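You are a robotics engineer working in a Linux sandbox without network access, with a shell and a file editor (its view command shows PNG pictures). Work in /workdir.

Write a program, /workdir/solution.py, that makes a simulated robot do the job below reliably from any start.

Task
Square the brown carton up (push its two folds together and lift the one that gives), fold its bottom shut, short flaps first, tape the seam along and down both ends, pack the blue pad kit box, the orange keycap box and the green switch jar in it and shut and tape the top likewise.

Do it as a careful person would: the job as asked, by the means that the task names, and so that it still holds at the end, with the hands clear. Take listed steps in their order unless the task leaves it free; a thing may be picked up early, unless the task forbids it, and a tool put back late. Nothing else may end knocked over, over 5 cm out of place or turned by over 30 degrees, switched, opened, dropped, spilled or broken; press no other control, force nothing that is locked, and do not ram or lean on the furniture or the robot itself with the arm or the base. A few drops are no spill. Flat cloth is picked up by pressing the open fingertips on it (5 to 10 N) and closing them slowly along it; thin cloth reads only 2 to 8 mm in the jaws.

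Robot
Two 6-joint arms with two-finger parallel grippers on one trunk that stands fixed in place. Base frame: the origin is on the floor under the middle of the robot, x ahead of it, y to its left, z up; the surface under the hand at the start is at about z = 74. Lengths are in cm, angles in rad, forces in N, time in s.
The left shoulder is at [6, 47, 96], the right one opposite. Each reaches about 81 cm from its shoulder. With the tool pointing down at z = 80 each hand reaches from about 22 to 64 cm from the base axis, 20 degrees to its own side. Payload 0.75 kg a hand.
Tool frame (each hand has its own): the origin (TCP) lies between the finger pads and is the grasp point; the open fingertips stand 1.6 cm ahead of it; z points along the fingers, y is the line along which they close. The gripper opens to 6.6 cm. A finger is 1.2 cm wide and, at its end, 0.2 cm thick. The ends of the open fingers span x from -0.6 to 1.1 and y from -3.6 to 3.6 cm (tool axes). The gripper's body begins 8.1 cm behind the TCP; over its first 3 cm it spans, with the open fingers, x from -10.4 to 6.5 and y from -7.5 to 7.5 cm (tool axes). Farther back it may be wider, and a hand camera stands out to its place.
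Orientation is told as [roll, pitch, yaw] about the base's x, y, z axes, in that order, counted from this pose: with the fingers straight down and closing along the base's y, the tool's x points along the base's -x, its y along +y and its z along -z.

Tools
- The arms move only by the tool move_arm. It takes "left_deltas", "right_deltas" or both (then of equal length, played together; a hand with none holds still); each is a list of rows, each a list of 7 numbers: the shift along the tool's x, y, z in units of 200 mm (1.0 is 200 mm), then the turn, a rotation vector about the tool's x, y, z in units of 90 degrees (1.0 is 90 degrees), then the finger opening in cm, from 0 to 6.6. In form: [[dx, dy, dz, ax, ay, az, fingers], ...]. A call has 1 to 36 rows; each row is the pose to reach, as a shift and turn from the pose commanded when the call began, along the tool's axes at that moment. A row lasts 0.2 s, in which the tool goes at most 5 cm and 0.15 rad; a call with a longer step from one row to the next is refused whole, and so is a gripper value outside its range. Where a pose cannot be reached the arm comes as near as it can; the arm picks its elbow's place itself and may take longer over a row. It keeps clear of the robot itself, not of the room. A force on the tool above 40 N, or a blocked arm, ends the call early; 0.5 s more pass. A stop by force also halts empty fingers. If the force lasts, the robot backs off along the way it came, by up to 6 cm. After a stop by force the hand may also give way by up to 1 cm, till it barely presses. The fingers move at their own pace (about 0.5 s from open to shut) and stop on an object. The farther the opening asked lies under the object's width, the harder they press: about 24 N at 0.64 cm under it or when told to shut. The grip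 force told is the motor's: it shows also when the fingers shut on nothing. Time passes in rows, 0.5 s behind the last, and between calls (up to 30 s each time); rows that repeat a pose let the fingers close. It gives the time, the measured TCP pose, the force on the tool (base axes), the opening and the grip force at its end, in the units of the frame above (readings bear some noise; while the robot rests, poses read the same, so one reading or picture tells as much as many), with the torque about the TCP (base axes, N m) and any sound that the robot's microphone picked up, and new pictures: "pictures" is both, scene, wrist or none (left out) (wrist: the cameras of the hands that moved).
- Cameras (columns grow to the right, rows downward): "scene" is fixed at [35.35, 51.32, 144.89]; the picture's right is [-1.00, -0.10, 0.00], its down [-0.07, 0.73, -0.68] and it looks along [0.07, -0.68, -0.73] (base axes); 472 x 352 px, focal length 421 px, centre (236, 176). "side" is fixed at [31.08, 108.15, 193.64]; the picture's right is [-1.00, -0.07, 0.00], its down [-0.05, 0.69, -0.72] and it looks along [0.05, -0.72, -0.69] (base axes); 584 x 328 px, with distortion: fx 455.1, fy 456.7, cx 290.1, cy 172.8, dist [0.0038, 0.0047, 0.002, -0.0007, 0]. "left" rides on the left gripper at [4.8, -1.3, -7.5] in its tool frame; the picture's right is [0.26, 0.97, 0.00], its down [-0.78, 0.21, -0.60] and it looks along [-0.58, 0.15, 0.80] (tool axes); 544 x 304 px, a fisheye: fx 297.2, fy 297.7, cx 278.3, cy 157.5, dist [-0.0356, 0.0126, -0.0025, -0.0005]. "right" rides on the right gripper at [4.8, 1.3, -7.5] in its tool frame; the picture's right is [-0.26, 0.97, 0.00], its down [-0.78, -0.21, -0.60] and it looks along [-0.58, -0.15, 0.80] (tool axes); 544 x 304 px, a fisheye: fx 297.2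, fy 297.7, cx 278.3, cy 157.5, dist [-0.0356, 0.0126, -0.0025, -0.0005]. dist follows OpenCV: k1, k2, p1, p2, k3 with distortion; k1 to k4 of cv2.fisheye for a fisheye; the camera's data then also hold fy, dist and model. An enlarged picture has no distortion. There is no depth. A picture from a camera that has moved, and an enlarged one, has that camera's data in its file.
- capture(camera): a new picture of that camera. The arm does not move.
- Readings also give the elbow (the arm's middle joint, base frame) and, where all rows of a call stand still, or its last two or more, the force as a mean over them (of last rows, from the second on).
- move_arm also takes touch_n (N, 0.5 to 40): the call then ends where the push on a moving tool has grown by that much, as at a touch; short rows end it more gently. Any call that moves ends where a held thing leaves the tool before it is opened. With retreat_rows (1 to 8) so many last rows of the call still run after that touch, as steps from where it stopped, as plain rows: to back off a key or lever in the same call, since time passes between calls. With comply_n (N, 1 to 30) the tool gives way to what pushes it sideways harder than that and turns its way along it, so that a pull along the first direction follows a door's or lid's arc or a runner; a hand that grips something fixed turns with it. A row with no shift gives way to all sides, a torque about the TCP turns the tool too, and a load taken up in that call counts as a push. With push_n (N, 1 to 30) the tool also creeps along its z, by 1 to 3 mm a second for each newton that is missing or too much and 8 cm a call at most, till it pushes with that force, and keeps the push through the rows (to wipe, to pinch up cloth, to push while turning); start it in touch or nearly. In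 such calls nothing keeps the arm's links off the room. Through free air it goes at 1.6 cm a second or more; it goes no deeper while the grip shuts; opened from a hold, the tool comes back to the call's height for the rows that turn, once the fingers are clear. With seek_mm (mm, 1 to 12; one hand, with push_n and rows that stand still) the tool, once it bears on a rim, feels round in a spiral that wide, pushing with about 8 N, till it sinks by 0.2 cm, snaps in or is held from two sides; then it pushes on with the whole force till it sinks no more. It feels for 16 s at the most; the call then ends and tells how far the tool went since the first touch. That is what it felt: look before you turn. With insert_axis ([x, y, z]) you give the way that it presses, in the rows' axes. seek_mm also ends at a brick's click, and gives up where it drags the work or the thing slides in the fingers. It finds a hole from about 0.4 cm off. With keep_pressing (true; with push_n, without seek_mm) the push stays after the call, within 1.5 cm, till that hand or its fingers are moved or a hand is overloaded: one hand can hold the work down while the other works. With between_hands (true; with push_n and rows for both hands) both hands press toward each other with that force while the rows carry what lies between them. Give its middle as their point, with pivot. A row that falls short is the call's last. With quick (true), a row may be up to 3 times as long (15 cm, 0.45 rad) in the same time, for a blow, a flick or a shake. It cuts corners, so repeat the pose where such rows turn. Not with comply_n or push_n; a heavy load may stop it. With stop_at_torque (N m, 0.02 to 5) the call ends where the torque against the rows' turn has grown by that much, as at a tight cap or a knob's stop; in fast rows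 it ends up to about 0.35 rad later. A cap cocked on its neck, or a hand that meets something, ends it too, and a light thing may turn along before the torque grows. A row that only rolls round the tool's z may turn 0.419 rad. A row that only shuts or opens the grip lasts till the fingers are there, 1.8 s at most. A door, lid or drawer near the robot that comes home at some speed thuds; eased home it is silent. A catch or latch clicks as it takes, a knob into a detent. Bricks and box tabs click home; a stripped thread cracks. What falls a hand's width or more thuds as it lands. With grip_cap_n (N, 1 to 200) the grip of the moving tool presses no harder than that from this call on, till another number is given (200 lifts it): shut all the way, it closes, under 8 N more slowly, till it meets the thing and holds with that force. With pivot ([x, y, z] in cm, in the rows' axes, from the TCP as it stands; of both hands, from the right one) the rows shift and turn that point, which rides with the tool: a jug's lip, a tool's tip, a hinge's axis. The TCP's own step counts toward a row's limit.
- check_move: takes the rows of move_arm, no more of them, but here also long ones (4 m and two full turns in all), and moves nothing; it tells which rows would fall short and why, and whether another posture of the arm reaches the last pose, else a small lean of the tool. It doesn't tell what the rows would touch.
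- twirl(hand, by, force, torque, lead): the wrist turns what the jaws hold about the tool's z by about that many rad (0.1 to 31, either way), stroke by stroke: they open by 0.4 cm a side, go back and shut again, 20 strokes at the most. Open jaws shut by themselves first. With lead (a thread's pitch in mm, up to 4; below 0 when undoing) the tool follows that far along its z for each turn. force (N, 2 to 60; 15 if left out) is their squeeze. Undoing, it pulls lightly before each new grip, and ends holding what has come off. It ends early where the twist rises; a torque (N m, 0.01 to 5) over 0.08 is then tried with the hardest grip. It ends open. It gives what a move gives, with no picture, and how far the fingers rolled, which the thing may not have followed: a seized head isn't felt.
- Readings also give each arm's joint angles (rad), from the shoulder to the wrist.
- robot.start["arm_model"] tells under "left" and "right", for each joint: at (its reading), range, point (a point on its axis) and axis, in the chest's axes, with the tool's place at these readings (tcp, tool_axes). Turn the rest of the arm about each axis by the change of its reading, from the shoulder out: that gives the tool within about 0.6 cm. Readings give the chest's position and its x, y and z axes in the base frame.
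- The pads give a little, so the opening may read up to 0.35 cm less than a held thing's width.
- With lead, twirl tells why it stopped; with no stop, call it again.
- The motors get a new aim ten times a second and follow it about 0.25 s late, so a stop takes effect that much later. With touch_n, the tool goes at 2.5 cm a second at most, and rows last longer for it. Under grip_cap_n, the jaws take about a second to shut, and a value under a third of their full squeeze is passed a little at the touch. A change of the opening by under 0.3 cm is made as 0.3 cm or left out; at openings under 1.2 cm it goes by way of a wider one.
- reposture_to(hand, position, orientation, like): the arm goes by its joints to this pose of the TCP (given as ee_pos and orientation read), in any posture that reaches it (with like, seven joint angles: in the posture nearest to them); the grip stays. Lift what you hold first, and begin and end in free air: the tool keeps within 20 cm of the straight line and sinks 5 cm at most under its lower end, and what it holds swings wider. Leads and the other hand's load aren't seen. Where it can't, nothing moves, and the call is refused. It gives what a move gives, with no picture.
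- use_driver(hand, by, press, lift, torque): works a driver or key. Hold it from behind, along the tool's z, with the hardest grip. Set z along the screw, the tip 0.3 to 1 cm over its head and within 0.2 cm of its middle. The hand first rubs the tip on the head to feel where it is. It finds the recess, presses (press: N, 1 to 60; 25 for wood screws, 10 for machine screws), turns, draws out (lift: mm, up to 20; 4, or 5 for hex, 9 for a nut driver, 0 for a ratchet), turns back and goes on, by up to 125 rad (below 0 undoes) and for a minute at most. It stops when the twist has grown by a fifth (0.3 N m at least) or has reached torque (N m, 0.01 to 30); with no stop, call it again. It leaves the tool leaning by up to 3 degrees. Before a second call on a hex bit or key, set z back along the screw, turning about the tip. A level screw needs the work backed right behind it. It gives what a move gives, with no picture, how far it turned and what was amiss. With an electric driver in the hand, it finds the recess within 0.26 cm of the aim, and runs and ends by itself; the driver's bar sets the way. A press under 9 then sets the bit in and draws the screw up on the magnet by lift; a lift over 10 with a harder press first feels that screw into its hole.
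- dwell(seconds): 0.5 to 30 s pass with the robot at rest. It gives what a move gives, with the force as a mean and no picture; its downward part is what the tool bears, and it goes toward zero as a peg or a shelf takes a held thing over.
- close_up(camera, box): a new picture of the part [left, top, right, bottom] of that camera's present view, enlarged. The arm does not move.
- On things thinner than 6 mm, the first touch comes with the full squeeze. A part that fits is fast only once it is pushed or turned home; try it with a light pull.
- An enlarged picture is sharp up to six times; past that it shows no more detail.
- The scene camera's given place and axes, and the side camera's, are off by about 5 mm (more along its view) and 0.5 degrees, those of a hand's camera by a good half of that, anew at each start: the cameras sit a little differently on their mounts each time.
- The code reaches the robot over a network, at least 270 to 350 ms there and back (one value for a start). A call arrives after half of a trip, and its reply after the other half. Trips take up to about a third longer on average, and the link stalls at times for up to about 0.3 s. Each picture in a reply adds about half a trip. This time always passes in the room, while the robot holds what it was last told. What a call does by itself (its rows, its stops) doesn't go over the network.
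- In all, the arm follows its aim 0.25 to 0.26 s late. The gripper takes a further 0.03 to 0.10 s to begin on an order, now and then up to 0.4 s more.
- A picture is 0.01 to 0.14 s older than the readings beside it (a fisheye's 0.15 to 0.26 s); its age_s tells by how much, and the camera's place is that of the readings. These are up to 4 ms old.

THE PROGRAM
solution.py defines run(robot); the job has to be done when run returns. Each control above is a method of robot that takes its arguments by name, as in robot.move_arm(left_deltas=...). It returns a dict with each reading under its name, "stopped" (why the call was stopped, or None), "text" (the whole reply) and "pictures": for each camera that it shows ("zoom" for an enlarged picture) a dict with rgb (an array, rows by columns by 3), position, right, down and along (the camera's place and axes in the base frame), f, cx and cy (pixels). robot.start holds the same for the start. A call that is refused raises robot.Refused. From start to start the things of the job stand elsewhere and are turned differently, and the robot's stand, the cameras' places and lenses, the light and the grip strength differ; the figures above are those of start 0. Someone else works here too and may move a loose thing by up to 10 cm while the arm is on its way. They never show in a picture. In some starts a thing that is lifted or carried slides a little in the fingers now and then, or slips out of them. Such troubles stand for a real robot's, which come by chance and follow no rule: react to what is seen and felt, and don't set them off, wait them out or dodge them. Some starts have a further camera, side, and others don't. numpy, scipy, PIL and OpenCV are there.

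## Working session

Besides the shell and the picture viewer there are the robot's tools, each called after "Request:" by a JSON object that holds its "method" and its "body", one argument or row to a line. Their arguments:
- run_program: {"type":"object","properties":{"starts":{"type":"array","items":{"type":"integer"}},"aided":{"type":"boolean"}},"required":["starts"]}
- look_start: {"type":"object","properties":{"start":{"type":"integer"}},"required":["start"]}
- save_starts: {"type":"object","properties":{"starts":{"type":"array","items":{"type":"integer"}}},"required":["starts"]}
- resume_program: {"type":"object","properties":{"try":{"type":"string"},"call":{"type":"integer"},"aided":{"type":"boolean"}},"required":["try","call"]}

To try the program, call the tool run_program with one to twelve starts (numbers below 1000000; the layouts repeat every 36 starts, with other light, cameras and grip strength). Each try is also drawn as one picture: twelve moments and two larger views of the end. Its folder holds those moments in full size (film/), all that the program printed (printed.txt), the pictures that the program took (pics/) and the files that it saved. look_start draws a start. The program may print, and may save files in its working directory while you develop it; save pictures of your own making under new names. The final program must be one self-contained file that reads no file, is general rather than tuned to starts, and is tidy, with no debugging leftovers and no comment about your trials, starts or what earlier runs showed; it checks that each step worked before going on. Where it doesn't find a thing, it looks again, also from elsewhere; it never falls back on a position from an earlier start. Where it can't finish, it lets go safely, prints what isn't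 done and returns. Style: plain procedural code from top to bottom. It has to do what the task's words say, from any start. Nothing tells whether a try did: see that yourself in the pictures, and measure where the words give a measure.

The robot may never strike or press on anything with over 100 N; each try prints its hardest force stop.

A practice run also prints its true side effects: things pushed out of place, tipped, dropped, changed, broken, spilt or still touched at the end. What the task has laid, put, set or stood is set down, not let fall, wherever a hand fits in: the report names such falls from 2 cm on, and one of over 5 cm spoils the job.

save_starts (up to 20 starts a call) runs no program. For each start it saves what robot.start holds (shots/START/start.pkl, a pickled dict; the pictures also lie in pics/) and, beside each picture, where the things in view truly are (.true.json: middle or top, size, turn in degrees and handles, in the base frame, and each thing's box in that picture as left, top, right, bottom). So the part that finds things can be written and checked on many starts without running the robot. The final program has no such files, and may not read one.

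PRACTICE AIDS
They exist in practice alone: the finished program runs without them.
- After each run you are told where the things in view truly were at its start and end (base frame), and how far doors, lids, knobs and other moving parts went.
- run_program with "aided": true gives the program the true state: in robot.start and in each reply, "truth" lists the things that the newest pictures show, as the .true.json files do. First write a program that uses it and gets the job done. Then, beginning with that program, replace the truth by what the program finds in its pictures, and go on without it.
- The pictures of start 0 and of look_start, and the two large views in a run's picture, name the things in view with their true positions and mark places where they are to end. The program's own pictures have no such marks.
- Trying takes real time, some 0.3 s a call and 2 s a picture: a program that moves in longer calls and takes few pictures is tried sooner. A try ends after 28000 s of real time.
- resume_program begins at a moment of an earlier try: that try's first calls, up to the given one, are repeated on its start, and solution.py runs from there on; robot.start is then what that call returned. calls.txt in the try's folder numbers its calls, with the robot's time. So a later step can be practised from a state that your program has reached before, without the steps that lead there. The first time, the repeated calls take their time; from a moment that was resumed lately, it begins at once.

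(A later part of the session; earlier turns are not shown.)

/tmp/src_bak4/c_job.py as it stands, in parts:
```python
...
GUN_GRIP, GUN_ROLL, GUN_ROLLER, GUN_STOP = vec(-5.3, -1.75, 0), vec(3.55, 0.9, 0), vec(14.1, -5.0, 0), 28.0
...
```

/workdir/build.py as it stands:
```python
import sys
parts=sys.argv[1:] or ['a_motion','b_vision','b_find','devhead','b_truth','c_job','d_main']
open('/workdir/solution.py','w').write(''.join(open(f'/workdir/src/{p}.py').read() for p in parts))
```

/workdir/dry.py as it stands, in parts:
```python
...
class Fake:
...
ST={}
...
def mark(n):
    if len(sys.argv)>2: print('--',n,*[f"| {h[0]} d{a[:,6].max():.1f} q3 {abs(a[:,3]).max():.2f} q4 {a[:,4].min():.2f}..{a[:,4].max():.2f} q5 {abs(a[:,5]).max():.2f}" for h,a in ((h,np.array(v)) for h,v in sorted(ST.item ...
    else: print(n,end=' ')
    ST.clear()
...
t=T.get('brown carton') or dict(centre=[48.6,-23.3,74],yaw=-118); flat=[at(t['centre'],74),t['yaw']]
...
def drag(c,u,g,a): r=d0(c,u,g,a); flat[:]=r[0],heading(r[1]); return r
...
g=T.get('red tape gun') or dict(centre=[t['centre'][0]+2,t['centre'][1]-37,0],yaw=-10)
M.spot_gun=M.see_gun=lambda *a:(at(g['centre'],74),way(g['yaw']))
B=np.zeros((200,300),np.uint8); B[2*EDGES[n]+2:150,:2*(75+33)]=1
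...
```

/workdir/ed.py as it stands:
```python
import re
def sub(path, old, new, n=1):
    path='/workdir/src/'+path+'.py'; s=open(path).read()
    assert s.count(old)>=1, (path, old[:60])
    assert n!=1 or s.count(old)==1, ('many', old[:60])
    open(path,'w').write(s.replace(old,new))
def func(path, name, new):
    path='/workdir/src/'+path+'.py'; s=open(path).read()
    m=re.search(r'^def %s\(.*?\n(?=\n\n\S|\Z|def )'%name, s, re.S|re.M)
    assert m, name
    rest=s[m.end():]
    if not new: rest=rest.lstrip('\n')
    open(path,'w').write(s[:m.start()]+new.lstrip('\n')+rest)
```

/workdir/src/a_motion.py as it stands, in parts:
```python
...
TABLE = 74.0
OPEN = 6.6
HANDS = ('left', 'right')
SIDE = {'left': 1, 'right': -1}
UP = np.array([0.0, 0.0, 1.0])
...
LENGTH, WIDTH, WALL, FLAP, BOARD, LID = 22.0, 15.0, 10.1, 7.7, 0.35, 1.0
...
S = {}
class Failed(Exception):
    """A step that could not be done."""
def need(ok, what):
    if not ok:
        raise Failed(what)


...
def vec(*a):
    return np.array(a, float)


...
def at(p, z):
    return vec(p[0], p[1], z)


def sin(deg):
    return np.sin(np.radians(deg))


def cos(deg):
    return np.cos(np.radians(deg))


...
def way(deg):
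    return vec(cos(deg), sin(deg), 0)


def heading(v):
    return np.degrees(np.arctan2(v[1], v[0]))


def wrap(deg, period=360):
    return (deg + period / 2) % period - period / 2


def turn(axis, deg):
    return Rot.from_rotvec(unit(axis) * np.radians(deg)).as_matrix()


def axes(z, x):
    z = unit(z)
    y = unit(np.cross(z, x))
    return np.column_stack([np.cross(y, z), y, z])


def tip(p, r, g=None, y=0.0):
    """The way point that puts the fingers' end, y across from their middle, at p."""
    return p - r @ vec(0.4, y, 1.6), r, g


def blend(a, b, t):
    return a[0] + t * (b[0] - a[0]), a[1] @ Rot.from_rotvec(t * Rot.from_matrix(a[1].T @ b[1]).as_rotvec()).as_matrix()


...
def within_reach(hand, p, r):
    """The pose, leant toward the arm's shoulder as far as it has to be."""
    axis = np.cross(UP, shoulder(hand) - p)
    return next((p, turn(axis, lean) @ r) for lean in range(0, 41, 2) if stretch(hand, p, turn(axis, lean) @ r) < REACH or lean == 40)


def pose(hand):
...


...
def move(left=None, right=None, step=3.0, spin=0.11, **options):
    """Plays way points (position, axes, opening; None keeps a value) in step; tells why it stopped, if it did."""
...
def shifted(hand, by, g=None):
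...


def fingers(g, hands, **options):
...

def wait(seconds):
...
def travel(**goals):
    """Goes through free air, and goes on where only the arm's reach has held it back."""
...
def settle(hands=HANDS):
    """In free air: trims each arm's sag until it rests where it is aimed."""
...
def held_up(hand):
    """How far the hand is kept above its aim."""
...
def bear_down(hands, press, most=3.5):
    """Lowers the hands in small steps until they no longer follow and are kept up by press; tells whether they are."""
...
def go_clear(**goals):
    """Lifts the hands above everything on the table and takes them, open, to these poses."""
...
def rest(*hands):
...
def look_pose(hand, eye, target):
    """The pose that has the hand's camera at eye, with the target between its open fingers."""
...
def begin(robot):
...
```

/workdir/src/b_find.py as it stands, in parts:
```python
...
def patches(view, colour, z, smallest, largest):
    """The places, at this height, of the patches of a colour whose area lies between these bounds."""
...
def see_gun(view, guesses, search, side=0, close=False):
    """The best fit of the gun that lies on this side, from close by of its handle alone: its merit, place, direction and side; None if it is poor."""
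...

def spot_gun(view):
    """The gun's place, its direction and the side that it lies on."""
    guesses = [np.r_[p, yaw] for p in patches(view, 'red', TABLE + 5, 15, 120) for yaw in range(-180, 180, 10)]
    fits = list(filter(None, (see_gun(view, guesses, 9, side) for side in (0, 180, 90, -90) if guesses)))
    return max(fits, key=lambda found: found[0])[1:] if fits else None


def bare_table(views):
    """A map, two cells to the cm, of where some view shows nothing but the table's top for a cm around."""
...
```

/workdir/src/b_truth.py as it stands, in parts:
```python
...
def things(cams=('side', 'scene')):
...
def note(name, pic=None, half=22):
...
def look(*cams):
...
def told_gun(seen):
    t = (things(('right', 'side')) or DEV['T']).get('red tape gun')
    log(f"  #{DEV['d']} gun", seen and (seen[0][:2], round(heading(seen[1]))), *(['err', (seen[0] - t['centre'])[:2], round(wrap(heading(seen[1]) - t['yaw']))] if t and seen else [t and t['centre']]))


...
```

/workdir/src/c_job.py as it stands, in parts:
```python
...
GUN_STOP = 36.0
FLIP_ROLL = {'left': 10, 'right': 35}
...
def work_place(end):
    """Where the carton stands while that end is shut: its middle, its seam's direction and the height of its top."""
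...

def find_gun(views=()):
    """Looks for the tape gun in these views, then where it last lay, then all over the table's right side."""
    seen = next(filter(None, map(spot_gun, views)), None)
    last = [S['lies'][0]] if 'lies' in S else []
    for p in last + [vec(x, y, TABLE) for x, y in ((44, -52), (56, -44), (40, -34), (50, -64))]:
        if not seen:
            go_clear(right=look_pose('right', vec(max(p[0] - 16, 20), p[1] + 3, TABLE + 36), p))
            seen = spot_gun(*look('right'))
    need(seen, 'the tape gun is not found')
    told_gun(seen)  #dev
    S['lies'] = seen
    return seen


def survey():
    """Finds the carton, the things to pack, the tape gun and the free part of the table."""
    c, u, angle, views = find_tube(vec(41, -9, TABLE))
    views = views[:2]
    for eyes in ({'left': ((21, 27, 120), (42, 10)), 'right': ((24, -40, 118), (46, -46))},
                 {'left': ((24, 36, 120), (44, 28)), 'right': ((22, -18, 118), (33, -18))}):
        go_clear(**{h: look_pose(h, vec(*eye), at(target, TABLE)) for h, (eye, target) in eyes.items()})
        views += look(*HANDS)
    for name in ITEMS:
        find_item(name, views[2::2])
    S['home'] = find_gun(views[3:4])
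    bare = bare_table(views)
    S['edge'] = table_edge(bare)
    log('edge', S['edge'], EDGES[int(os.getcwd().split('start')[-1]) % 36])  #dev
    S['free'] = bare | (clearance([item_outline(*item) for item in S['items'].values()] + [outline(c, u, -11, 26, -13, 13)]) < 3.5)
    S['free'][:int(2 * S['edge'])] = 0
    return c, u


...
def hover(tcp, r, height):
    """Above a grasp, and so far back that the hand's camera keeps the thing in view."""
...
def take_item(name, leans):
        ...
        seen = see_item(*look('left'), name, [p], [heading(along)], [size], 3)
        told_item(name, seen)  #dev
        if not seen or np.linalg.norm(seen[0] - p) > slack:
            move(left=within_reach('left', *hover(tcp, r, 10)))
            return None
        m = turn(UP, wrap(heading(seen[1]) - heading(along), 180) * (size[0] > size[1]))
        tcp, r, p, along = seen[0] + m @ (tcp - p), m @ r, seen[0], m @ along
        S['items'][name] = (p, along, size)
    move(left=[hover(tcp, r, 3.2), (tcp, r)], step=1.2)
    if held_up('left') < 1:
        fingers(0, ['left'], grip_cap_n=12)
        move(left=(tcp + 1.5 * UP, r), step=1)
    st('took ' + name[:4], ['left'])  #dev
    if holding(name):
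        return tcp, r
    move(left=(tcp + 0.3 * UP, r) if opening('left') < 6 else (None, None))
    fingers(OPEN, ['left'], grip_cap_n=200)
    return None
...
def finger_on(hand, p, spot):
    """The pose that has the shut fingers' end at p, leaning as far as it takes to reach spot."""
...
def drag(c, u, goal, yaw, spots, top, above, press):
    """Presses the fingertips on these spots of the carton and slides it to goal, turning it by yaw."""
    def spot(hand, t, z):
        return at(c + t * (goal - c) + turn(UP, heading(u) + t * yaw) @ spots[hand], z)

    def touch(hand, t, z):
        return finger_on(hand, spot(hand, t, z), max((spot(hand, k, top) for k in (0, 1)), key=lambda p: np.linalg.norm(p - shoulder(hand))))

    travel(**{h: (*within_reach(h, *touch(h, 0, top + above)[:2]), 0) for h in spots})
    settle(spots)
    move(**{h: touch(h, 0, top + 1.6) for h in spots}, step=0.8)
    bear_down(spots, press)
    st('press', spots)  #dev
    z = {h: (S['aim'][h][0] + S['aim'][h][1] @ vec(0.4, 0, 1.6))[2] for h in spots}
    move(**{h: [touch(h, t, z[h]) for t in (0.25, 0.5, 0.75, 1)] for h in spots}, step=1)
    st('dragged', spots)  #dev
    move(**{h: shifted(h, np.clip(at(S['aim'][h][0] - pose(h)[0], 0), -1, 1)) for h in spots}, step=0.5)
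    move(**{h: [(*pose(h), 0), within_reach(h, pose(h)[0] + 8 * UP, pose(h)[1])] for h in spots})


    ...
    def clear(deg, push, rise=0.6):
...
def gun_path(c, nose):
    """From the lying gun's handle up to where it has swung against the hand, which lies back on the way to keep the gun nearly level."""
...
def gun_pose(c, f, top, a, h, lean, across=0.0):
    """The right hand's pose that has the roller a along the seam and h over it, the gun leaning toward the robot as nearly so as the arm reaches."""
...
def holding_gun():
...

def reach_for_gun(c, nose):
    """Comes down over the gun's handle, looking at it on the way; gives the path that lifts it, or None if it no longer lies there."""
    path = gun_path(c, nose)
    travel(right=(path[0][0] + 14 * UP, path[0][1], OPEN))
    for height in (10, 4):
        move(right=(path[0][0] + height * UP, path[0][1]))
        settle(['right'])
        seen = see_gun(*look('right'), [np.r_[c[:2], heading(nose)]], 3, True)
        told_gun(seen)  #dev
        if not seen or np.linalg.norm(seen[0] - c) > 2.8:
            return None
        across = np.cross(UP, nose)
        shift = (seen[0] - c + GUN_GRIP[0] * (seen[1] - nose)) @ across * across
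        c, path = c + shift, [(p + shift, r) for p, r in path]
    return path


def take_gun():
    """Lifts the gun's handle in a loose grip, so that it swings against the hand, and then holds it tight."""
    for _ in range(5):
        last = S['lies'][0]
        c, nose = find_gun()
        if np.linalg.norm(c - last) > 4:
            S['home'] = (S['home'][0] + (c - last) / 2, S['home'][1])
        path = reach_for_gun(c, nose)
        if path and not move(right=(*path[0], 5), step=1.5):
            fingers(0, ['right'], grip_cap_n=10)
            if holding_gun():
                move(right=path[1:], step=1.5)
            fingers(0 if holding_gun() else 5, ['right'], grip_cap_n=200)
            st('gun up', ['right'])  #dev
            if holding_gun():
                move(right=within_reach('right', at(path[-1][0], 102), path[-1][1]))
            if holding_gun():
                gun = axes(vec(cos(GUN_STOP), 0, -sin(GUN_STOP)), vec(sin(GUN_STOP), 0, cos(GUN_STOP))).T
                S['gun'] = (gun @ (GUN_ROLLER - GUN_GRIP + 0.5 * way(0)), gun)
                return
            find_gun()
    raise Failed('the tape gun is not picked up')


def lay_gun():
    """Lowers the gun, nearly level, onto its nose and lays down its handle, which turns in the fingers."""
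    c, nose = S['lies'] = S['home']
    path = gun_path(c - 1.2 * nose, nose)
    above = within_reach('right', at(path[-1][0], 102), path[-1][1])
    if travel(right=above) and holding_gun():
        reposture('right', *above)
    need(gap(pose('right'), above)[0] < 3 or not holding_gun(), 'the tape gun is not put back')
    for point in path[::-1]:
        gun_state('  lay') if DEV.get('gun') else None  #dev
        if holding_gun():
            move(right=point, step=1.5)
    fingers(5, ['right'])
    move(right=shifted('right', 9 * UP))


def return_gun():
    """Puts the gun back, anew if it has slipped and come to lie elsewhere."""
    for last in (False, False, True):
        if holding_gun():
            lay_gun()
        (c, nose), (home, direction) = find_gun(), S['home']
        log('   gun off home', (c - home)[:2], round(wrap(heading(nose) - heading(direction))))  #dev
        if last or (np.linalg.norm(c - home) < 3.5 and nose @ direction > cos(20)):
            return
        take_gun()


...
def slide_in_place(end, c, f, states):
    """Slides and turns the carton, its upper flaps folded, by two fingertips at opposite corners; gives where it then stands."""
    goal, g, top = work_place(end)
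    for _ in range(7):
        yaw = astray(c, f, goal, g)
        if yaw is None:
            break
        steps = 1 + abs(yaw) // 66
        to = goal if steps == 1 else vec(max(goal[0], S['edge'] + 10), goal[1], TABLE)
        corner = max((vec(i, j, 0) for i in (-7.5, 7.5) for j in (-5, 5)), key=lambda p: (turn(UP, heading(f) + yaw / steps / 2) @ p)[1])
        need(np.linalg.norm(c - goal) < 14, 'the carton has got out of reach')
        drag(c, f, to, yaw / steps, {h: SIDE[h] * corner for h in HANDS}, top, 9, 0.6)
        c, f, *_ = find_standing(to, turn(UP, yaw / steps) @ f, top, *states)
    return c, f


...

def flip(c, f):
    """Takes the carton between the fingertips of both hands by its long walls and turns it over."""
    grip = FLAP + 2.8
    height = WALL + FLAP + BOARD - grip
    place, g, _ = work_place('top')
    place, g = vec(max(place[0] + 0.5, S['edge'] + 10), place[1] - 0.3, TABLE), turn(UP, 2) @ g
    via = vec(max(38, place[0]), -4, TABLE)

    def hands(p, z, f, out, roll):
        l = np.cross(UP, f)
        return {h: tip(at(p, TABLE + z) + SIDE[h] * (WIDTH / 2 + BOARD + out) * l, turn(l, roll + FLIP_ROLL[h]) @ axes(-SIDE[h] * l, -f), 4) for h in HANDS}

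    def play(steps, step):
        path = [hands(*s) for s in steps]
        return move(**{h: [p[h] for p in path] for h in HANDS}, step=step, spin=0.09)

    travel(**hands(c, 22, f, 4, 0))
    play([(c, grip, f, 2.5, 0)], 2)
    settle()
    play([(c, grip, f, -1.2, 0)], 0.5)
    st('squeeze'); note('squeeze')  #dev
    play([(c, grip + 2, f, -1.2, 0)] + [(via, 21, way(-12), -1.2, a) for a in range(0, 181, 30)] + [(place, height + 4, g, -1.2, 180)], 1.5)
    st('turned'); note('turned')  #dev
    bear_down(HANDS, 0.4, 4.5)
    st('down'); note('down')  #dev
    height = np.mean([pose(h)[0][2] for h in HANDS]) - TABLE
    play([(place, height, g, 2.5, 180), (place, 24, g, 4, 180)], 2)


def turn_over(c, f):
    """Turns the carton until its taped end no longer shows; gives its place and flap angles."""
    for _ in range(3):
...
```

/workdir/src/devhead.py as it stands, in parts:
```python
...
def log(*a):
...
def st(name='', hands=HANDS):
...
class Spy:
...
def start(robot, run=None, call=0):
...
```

```bash
cd /workdir && cat > e1.py <<'E'
from ed import *
func('b_find','spot_gun','''def spot_gun(view):
    """The gun's place, its direction and the side that it lies on."""
    guesses, fits = [np.r_[p, yaw] for p in patches(view, 'red', TABLE + 5, 15, 120) for yaw in range(-180, 180, 10)], []
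    for side in (0, 180, 90, -90):
        if guesses and all(found[0] < 195 for found in fits):
            fits += filter(None, [see_gun(view, guesses, 9, side)])
    return max(fits, key=lambda found: found[0])[1:] if fits else None
''')
func('c_job','find_gun','''def find_gun(views=()):
    """Looks for the tape gun in these views, then where it last lay, then all over the table's right side; and squarely at it."""
    def look_for(p):
        go_clear(right=look_pose('right', vec(max(p[0] - 16, 20), p[1] + 3, TABLE + 36), p))
        return spot_gun(*look('right'))

    seen = next(filter(None, map(spot_gun, views)), None)
    last = [S['lies'][0]] if 'lies' in S else []
    for p in last + [vec(x, y, TABLE) for x, y in ((44, -52), (28, -52), (28, -36), (44, -34), (58, -44), (50, -66), (30, -22))]:
        if not seen:
            seen = look_for(p)
            if seen and np.linalg.norm(seen[0] - p) > 4:
                seen = look_for(seen[0]) or seen
    need(seen, 'the tape gun is not found')
    told_gun(seen)  #dev
    S['lies'] = seen
    return seen
''')
sub('c_job',"S['home'] = find_gun(views[3:4])","S['home'] = find_gun(views[3:4])[:2]")
func('c_job','reach_for_gun','''def grip_gun(c, nose, side, path):
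    """Comes down to the path's start, looking at the gun on the way, and grips its handle loosely; gives the path as corrected, or None."""
    travel(right=(path[0][0] + 14 * UP, path[0][1], OPEN))
    for height in (10, 4):
        move(right=(path[0][0] + height * UP, path[0][1]))
        settle(['right'])
        seen = see_gun(*look('right'), [np.r_[c[:2], heading(nose)]], 3, side, True)
        told_gun(seen and seen[1:])  #dev
        if not seen or np.linalg.norm(seen[1] - c) > 2.8:
            return None
        across = np.cross(UP, nose)
        shift = (seen[1] - c + (path[0][0] - c) @ nose * (seen[2] - nose)) @ across * across
        c, path = c + shift, [(p + shift, r) for p, r in path]
    if not move(right=(*path[0], 5), step=1.5):
        fingers(0, ['right'], grip_cap_n=10)
    return path if holding_gun() else None


def tip_gun(c, nose, side):
    """Pushes the gun that stands on edge over onto its plate."""
    toward, spot = np.sign(side) * np.cross(UP, nose), at(c + 2 * nose, TABLE + 8.5)
    path = [finger_on('right', spot + k * toward + h * UP, spot) for k, h in ((-6.5, 9), (-6.5, 0), (4, 0), (2, 9))]
    travel(right=path[0])
    move(right=path[1:], step=1.2)


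def turn_gun_over(c, nose):
    """Lifts the gun by its handle's end until it hangs, stands it on its nose and lays it down on its plate."""
    tcp, r = gun_path(c + turn(UP, heading(nose)) @ vec(-5.2, 3.5, 0), nose)[0]
    path = grip_gun(c, nose, 180, [within_reach('right', tcp + 14 * (a / 90) ** 2 * nose + 28 * sin(a) * UP, r) for a in range(0, 91, 15)])
    foot, r = vec(max(52, S['edge'] + 22), S['home'][0][1], TABLE), axes(-UP, way(180))
    if path and not move(right=path[1:], step=1.5):
        fingers(0, ['right'], grip_cap_n=200)
        travel(right=within_reach('right', foot + vec(2.9, 0, 30), r))
        st('hanging', ['right'])  #dev
    if holding_gun() and not move(right=within_reach('right', foot + vec(2.9, 0, 27.5), r), step=1):
        fingers(0, ['right'], grip_cap_n=10)
        bear_down(['right'], 0.3, 5)
        st('on nose', ['right'])  #dev
        arm = vec(2.9, 0, pose('right')[0][2] - TABLE)
        move(right=[within_reach('right', foot + turn(way(90), -a) @ arm, r) for a in range(10, 91, 10)], step=1.2)
        st('laid', ['right'])  #dev
        S['lies'] = (foot - 15 * way(0), way(0), 0)
    fingers(5, ['right'], grip_cap_n=200)
    move(right=within_reach('right', *shifted('right', 9 * UP)[:2]))


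def lift_gun(c, nose):
    """Lifts the gun's handle in a loose grip, so that it swings against the hand, and then holds it tight."""
    path = grip_gun(c, nose, 0, gun_path(c, nose))
    if path:
        move(right=path[1:], step=1.5)
    fingers(0 if holding_gun() else 5, ['right'], grip_cap_n=200)
    st('gun up', ['right'])  #dev
    if holding_gun():
        move(right=within_reach('right', at(path[-1][0], 102), path[-1][1]))
    gun = axes(vec(cos(GUN_STOP), 0, -sin(GUN_STOP)), vec(sin(GUN_STOP), 0, cos(GUN_STOP))).T
    S['gun'] = (gun @ (GUN_ROLLER - GUN_GRIP + 0.5 * way(0)), gun)
''')
func('c_job','take_gun','''def take_gun():
    """Picks the gun up, after laying it on its plate if it has fallen otherwise. Its home follows half way where someone has moved it."""
    last = S['lies'][0]
    c, nose, side = find_gun()
    if np.linalg.norm(c - last) > 4:
        S['home'] = (S['home'][0] + (c - last) / 2, S['home'][1])
    for _ in range(8):
        if side == 180:
            turn_gun_over(c, nose)
        elif side:
            tip_gun(c, nose, side)
        else:
            lift_gun(c, nose)
        if holding_gun():
            return
        c, nose, side = find_gun()
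    raise Failed('the tape gun is not picked up')
''')
sub('c_job',"    c, nose = S['lies'] = S['home']\n","    c, nose, _ = S['lies'] = (*S['home'], 0)\n")
sub('c_job',"(c, nose), (home, direction) = find_gun(), S['home']","(c, nose, side), (home, direction) = find_gun(), S['home']")
sub('c_job',"if last or (np.linalg.norm(c - home) < 3.5 and nose @ direction > cos(20)):","if last or (np.linalg.norm(c - home) < 3.5 and nose @ direction > cos(20) and not side):")
sub('b_truth',"seen and (seen[0][:2], round(heading(seen[1]))), *(['err', (seen[0] - t['centre'])[:2], round(wrap(heading(seen[1]) - t['yaw']))] if t and seen else [t and t['centre']]))",
 "seen and (seen[0][:2], round(heading(seen[1])), seen[2]), *(['err', (seen[0] - t['centre'])[:2], round(wrap(heading(seen[1]) - t['yaw'])), 'tilt', t['tilt']] if t and seen else [t and t['centre']]))")
E
PYTHONPATH=. python3 e1.py && grep -n "holding_gun()" src/c_job.py | wc -l; cat dry.py | head -70
```

```text
15
import sys,os,json,glob; sys.path.insert(0,'/workdir'); n=int(sys.argv[1]) if len(sys.argv)>1 else 6
os.makedirs(f'/tmp/dry_start{n}',exist_ok=True); os.chdir(f'/tmp/dry_start{n}')
import solution as M
from solution import *
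DEV['log']=sys.stdout
T={t['name']:t for f in glob.glob(f'/workdir/shots/{n}/pics/*.true.json') for t in json.load(open(f))['things']}
class Fake:
    class Refused(Exception): pass
    start=pickle.load(open(f'/workdir/shots/{n}/start.pkl','rb'))
    def __getattr__(s,name):
        def f(**k):
            r=dict(S['reply']); r['stopped']=None; r['text']=''; r['truth']=[]
            for h in S['aim']:
                p,R=S['aim'][h]; r[h+'_ee_pos']=list(p); r[h+'_orientation']=list(Rot.from_matrix(R@DOWN_AXES.T).as_euler('xyz')); r[h+"_grasp_force"]=20; r[h+'_opening']=max(S['grip'][h],2.2 if h=='right' and sys._getframe(3).f_code.co_name!='flap_push' else 0)
            return r
        return f
for k in ('st','zoom','shot','bear_down'): setattr(M,k,lambda *a,**k:True)
for k in 'note flap_note told_tube told_standing told_item told_gun told_packed told_held gun_note learn'.split(): setattr(M,k,lambda *a:None)
ST={}
l0=M.lead
def lead(h,p,r):
    ST.setdefault(h,[]).append(np.r_[joints(h,p,r),stretch(h,p,r)]); return l0(h,p,r)
M.lead=lead
def mark(n):
    if len(sys.argv)>2: print('--',n,*[f"| {h[0]} d{a[:,6].max():.1f} q3 {abs(a[:,3]).max():.2f} q4 {a[:,4].min():.2f}..{a[:,4].max():.2f} q5 {abs(a[:,5]).max():.2f}" for h,a in ((h,np.array(v)) for h,v in sorted(ST.items()))])
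    else: print(n,end=' ')
    ST.clear()
M.mark=mark
ra=M.roller_at
M.holding=lambda n:True
M.look=lambda *c:[{} for _ in c]
M.corrected=lambda v,e:v
M.agreement=lambda *a:0
M.onto_seam=lambda *a:{}
t=T.get('brown carton') or dict(centre=[48.6,-23.3,74],yaw=-118); flat=[at(t['centre'],74),t['yaw']]
d0=M.drag_flat
def drag(c,u,g,a): r=d0(c,u,g,a); flat[:]=r[0],heading(r[1]); return r
M.drag_flat=drag
TH=[2,2,2,2,2,38,90,90,90]
M.see_tube=lambda *a:(np.r_[flat[0][:2],flat[1],TH.pop(0)],.9,[0]*3)
OFF=[0,vec(2,2,0)]*4
M.see_standing=lambda v,c,f,fl,b,s:(np.r_[(c+(OFF.pop() if OFF else 0))[:2],heading(f),90,fl,b],.9,[0]*3)
M.spot_item=lambda v,k:S['items'].get(k) or (at(T[k]['centre'],74),way(T[k]['yaw']),ITEMS[k])
M.see_item=lambda v,k,*a:S['items'][k]
g=T.get('red tape gun') or dict(centre=[t['centre'][0]+2,t['centre'][1]-37,0],yaw=-10)
M.spot_gun=M.see_gun=lambda *a:(at(g['centre'],74),way(g['yaw']))
B=np.zeros((200,300),np.uint8); B[2*EDGES[n]+2:150,:2*(75+33)]=1
M.bare_table=lambda v:B
IN=set(); p0=M.put_in
M.put_in=lambda k,*a:(IN.add(k),p0(k,*a))
M.shows_inside=lambda v,c,f,k:k in IN
M.see_from_side=lambda v,ro,r,f:((ro,r),.9)
M.onto_side=lambda v,c:(v,.9); M.onto_carton=lambda v,c:v
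M.best_fit=lambda v,m,c,fits:fits[0]
M.roller_at=lambda *a:(lambda x:(x[0],max(x[1],1.1)))(ra(*a))
M.see_from_front=lambda v,ro,r,f,s:((ro,r),.9)
M.fit=lambda v,m,co,x,*a:(x,.9,[0,0])
CNT=[0]
def tm(*a):
    if sys._getframe(1).f_code.co_name=="turn_over": return [np.zeros(2)]*3
    CNT[0]+=1; return [np.ones(2),np.ones(2),np.ones(2)*(CNT[0]%4 in (3,0))]
M.tape_marks=tm
if __name__=='__main__': M.run(Fake())
```

```bash
cd /workdir && cat > e1.py <<'E'
from ed import *
func('c_job','flip','''def flip(c, f):
    """Takes the carton firmly between the fingertips of both hands by its long walls and turns it over."""
    grip = FLAP + 2.3
    height = WALL + FLAP + BOARD - grip
    place, g, _ = work_place('top')
    place, g = vec(max(place[0], S['edge'] + 9.5), place[1] - 0.3, TABLE), turn(UP, 2) @ g
    via = vec(max(37.5, place[0]), -4, TABLE)

    def hands(p, z, f, out, roll):
        l = np.cross(UP, f)
        return {h: tip(at(p, TABLE + z) + SIDE[h] * (WIDTH / 2 + BOARD + out) * l, turn(l, roll + FLIP_ROLL[h]) @ axes(-SIDE[h] * l, -f), 3) for h in HANDS}

    def play(steps, step):
        path = [hands(*s) for s in steps]
        return move(**{h: [p[h] for p in path] for h in HANDS}, step=step, spin=0.09)

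    travel(**hands(c, 22, f, 4, 0))
    play([(c, grip, f, 2.5, 0)], 2)
    settle()
    play([(c, grip, f, -1.2, 0)], 0.5)
    kept_apart = sum(SIDE[h] * (pose(h)[0] - S['aim'][h][0]) @ np.cross(UP, f) for h in HANDS)
    out = -1.2 - max(3.3 - kept_apart, 0) / 2
    play([(c, grip, f, out, 0)], 0.5)
    st('squeeze'); note('squeeze')  #dev
    play([(c, grip + 2, f, out, 0)] + [(via, 21, way(-12), out, a) for a in range(0, 181, 30)] + [(place, height + 4, g, out, 180)], 1.5)
    st('turned'); note('turned')  #dev
    bear_down(HANDS, 0.4, 4.5)
    st('down'); note('down')  #dev
    height = np.mean([pose(h)[0][2] for h in HANDS]) - TABLE
    play([(place, height, g, 2.5, 180), (place, 24, g, 4, 180)], 2)
''')
sub('c_job',"""    move(left=[hover(tcp, r, 3.2), (tcp, r)], step=1.2)
    if held_up('left') < 1:""","""    if not move(left=[hover(tcp, r, 3.2), (tcp, r)], step=1.2) and held_up('left') < 1:""")
sub('c_job',"""    travel(**{h: (*within_reach(h, *touch(h, 0, top + above)[:2]), 0) for h in spots})
""","""    over = {h: touch(h, 0, top + above) for h in spots}
    travel(**{h: (*within_reach(h, p + vec(0, 6 * SIDE[h], 2), r), 0) for h, (p, r, _) in over.items()})
    move(**{h: within_reach(h, p, r) for h, (p, r, _) in over.items()})
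""")
sub('c_job',"drag(c, f, to, yaw / steps, {h:","drag(c, f, to, yaw / steps + np.clip(yaw, -3, 3), {h:")
E
PYTHONPATH=. python3 e1.py && cat > src/t_x.py <<'E'


def run(robot):
    robot = start(robot)
    n = int(os.getcwd().split('start')[-1]); rng = np.random.default_rng(n)
    try:
        survey(); rest('left')
        for k in range(3):
            take_gun()
            place = work_place('top'); c, f, top = place; l = np.cross(UP, f)
            p, r = gun_pose(*place, 15.5, 2.5, 18)
            outside = (at(p - 26 * l - 3 * f, 106), r)
            travel(right=outside)
            home = gun_path(S['home'][0], S['home'][1])[-1]
            t = rng.uniform(0.0, 0.7) if k == 0 else 0
            p, r = blend(outside, (at(home[0], 102), home[1]), t)
            if k: p, r = vec(rng.uniform(36, 44), rng.uniform(-60, -52), 101), turn(f, (0, 14, rng.uniform(-5, 8))[k]) @ r
            travel(right=within_reach('right', p, r))
            fingers(5, ['right']); wait(2)
            g = things(('right', 'side', 'scene')).get('red tape gun'); log('DROPPED', k, round(t, 2), g and (g['centre'], g['yaw'], g['tilt']))
            mark('dropped')
            return_gun()
    except Exception as trouble:
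        import traceback; log('FAILED', trouble if isinstance(trouble, Failed) else traceback.format_exc()[-900:])
E
python3 - <<'E'
s=open('/workdir/dry.py').read()
s=s.replace("M.spot_gun=M.see_gun=lambda *a:(at(g['centre'],74),way(g['yaw']))","M.spot_gun=lambda *a:(at(g['centre'],74),way(g['yaw']),0); M.see_gun=lambda *a:(200,at(g['centre'],74),way(g['yaw']),0)")
open('/workdir/dry.py','w').write(s)
E
python3 build.py && python3 dry.py 6 v 2>&1 | grep -vE "^aside|placed|marks|still|lift|hover|given|press|gun off|missing|rips" | cut -c1-170 | tail -32; cat > t61.py <<'E'
import sys; sys.argv=['x','6','v']
from dry import *
begin(Spy(Fake()))
for edge,hy in ((18,-42),(18,-62),(33,-45),(33,-62)):
  for c,h in (((30.5,-34.5),122),((45,-55),0),((55,-50),170),((40,-60),-80),((58,-50),60)):
    S['edge']=edge; S['home']=(vec(45,hy,74),way(0)); c=at(c,74)
    M.see_gun=lambda *a:(200,c,way(h),180)
    rest('right'); ST.clear()
    try: M.turn_gun_over(c,way(h)); M.tip_gun(c,way(h),90)
    except Failed as e: print(e)
    M.mark(f'{edge} {hy} {c[:2]} {h}')
E
python3 t61.py 2>&1 | cut -c1-150 | awk '/LIMIT/{n++; if(n>12) next} {print}'
```

```text
edge 28.3 28
-- cleared | l d54.4 q3 0.14 q4 0.66..1.80 q5 0.72 | r d56.4 q3 0.27 q4 1.50..1.71 q5 0.95
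-- tube | l d53.7 q3 0.14 q4 1.52..1.53 q5 0.34 | r d43.5 q3 0.14 q4 1.47..1.62 q5 0.06
-- tube | l d53.3 q3 0.08 q4 0.52..1.52 q5 1.74 | r d46.8 q3 0.13 q4 0.71..1.52 q5 1.72
-- tube | l d51.0 q3 1.05 q4 0.49..1.52 q5 0.53 | r d42.5 q3 0.99 q4 0.59..1.49 q5 0.66
-- tube | l d51.0 q3 1.05 q4 0.49..1.52 q5 0.53 | r d42.5 q3 0.99 q4 0.59..1.49 q5 0.65
-- tube | l d51.0 q3 1.05 q4 0.49..1.52 q5 0.53 | r d42.5 q3 0.99 q4 0.59..1.49 q5 0.66
-- tube | l d51.0 q3 1.51 q4 0.49..1.52 q5 0.77 | r d44.8 q3 0.95 q4 0.63..1.49 q5 0.44
-- standing | l d49.8 q3 0.07 q4 1.53..1.62 q5 0.33 | r d55.7 q3 1.72 q4 0.97..1.62 q5 1.15
-- shorts | l d54.6 q3 0.44 q4 0.90..1.76 q5 0.84 | r d58.5 q3 0.51 q4 1.22..1.77 q5 1.15
-- longs | l d55.9 q3 0.95 q4 1.00..1.76 q5 0.45 | r d50.0 q3 1.13 q4 0.46..1.73 q5 0.93
-- ready | l d54.6 q3 0.08 q4 0.97..1.76 q5 1.56 | r d51.4 q3 0.10 q4 0.88..1.73 q5 1.56
-- taped | l d53.8 q3 0.90 q4 0.73..1.21 q5 1.12 | r d58.0 q3 0.34 q4 0.91..1.28 q5 0.78
-- closed | l d54.6 q3 0.78 q4 0.84..1.76 q5 0.45 | r d56.6 q3 1.11 q4 0.28..1.73 q5 2.82
-- ready | l d58.1 q3 0.33 q4 0.83..1.78 q5 1.81 | r d56.3 q3 0.47 q4 0.80..1.74 q5 1.82
-- taped | l d53.8 q3 0.90 q4 0.73..1.21 q5 1.12 | r d58.0 q3 0.34 q4 0.91..1.28 q5 0.78
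-- closed | l d54.6 q3 0.78 q4 0.81..1.76 q5 0.42 | r d54.2 q3 1.11 q4 0.28..1.73 q5 2.82
-- flipped | l d48.6 q3 1.86 q4 0.84..1.55 q5 2.70 | r d53.5 q3 2.43 q4 1.13..1.59 q5 2.81
-- spread | l d52.1 q3 0.07 q4 0.91..1.52 q5 0.63 | r d46.1 q3 0.10 q4 0.77..1.51 q5 1.26
-- packed | l d58.5 q3 0.45 q4 0.37..1.62 q5 1.02 | r d47.1 q3 0.09 q4 1.25..1.54 q5 1.19
-- packed | l d58.2 q3 0.34 q4 0.67..1.55 q5 1.35 | r d45.5 q3 0.09 q4 1.54..1.54 q5 0.30
-- packed | l d58.4 q3 0.24 q4 0.91..1.55 q5 0.95 | r d45.5 q3 0.09 q4 1.54..1.54 q5 0.30
-- shorts | l d50.3 q3 0.55 q4 0.64..1.55 q5 0.91 | r d58.5 q3 0.52 q4 1.10..1.63 q5 0.75
-- longs | l d48.6 q3 1.20 q4 0.75..1.55 q5 0.70 | r d45.5 q3 1.89 q4 0.25..1.54 q5 0.98
-- ready
-- taped | l d49.1 q3 1.13 q4 0.52..0.96 q5 1.25 | r d56.3 q3 0.35 q4 0.69..1.06 q5 0.81
-- closed | l d48.6 q3 0.90 q4 0.57..1.55 q5 0.52 | r d53.1 q3 1.11 q4 0.28..1.54 q5 2.82
-- ready | l d58.2 q3 0.40 q4 0.58..1.56 q5 1.90 | r d54.7 q3 0.48 q4 0.57..1.66 q5 1.73
-- taped | l d49.1 q3 1.13 q4 0.52..0.96 q5 1.25 | r d56.3 q3 0.35 q4 0.69..1.06 q5 0.81
-- closed | l d48.6 q3 0.90 q4 0.57..1.55 q5 0.52 | r d53.1 q3 1.11 q4 0.28..1.54 q5 2.82
END []
The carton is packed, shut and taped.
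-- 18 -42 [ 30.5 -34.5] 122 | r d56.6 q3 0.00 q4 0.34..1.72 q5 1.61
-- 18 -42 [ 45. -55.] 0 | r d56.6 q3 0.00 q4 0.34..1.72 q5 3.00
  LIMIT 43 right ['far'] [ 65.  -53.5  90.9] [-0.11, 0.97, 0.5, 0.0, 1.6, 0.06] 59.9
  LIMIT 44 right ['far'] [ 65.  -53.5  88.9] [-0.11, 0.96, 0.59, 0.0, 1.52, 0.06] 59.4
-- 18 -42 [ 55. -50.] 170 | r d59.9 q3 0.00 q4 0.34..1.74 q5 1.70
-- 18 -42 [ 40. -60.] -80 | r d56.6 q3 0.00 q4 0.34..1.72 q5 2.16
-- 18 -42 [ 58. -50.] 60 | r d58.5 q3 0.02 q4 0.34..1.75 q5 2.11
-- 18 -62 [ 30.5 -34.5] 122 | r d58.3 q3 0.00 q4 0.42..1.79 q5 1.61
-- 18 -62 [ 45. -55.] 0 | r d58.3 q3 0.00 q4 0.42..1.79 q5 3.00
  LIMIT 138 right ['far'] [ 65.  -53.5  90.9] [-0.11, 0.97, 0.5, 0.0, 1.6, 0.06] 59.9
  LIMIT 139 right ['far'] [ 65.  -53.5  88.9] [-0.11, 0.96, 0.59, 0.0, 1.52, 0.06] 59.4
-- 18 -62 [ 55. -50.] 170 | r d59.9 q3 0.00 q4 0.42..1.79 q5 1.70
-- 18 -62 [ 40. -60.] -80 | r d58.3 q3 0.00 q4 0.42..1.79 q5 2.16
-- 18 -62 [ 58. -50.] 60 | r d58.5 q3 0.02 q4 0.42..1.79 q5 2.11
-- 33 -45 [ 30.5 -34.5] 122 | r d58.4 q3 0.00 q4 0.38..1.76 q5 1.61
-- 33 -45 [ 45. -55.] 0 | r d58.4 q3 0.00 q4 0.38..1.76 q5 3.00
  LIMIT 233 right ['far'] [ 65.  -53.5  90.9] [-0.11, 0.97, 0.5, 0.0, 1.6, 0.06] 59.9
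  LIMIT 234 right ['far'] [ 65.  -53.5  88.9] [-0.11, 0.96, 0.59, 0.0, 1.52, 0.06] 59.4
-- 33 -45 [ 55. -50.] 170 | r d59.9 q3 0.00 q4 0.38..1.76 q5 1.70
-- 33 -45 [ 40. -60.] -80 | r d58.4 q3 0.00 q4 0.38..1.76 q5 2.16
-- 33 -45 [ 58. -50.] 60 | r d58.5 q3 0.02 q4 0.38..1.76 q5 2.11
-- 33 -62 [ 30.5 -34.5] 122 | r d58.5 q3 0.00 q4 0.46..1.68 q5 1.61
-- 33 -62 [ 45. -55.] 0 | r d58.5 q3 0.00 q4 0.46..1.68 q5 3.00
  LIMIT 328 right ['far'] [ 65.  -53.5  90.9] [-0.11, 0.97, 0.5, 0.0, 1.6, 0.06] 59.9
  LIMIT 329 right ['far'] [ 65.  -53.5  88.9] [-0.11, 0.96, 0.59, 0.0, 1.52, 0.06] 59.4
-- 33 -62 [ 55. -50.] 170 | r d59.9 q3 0.00 q4 0.46..1.74 q5 1.70
-- 33 -62 [ 40. -60.] -80 | r d58.5 q3 0.00 q4 0.46..1.68 q5 2.16
-- 33 -62 [ 58. -50.] 60 | r d58.5 q3 0.02 q4 0.46..1.75 q5 2.11
```

```bash
cd /workdir && python3 build.py a_motion b_vision b_find devhead b_truth c_job t_x
```

```text
(no output)
```

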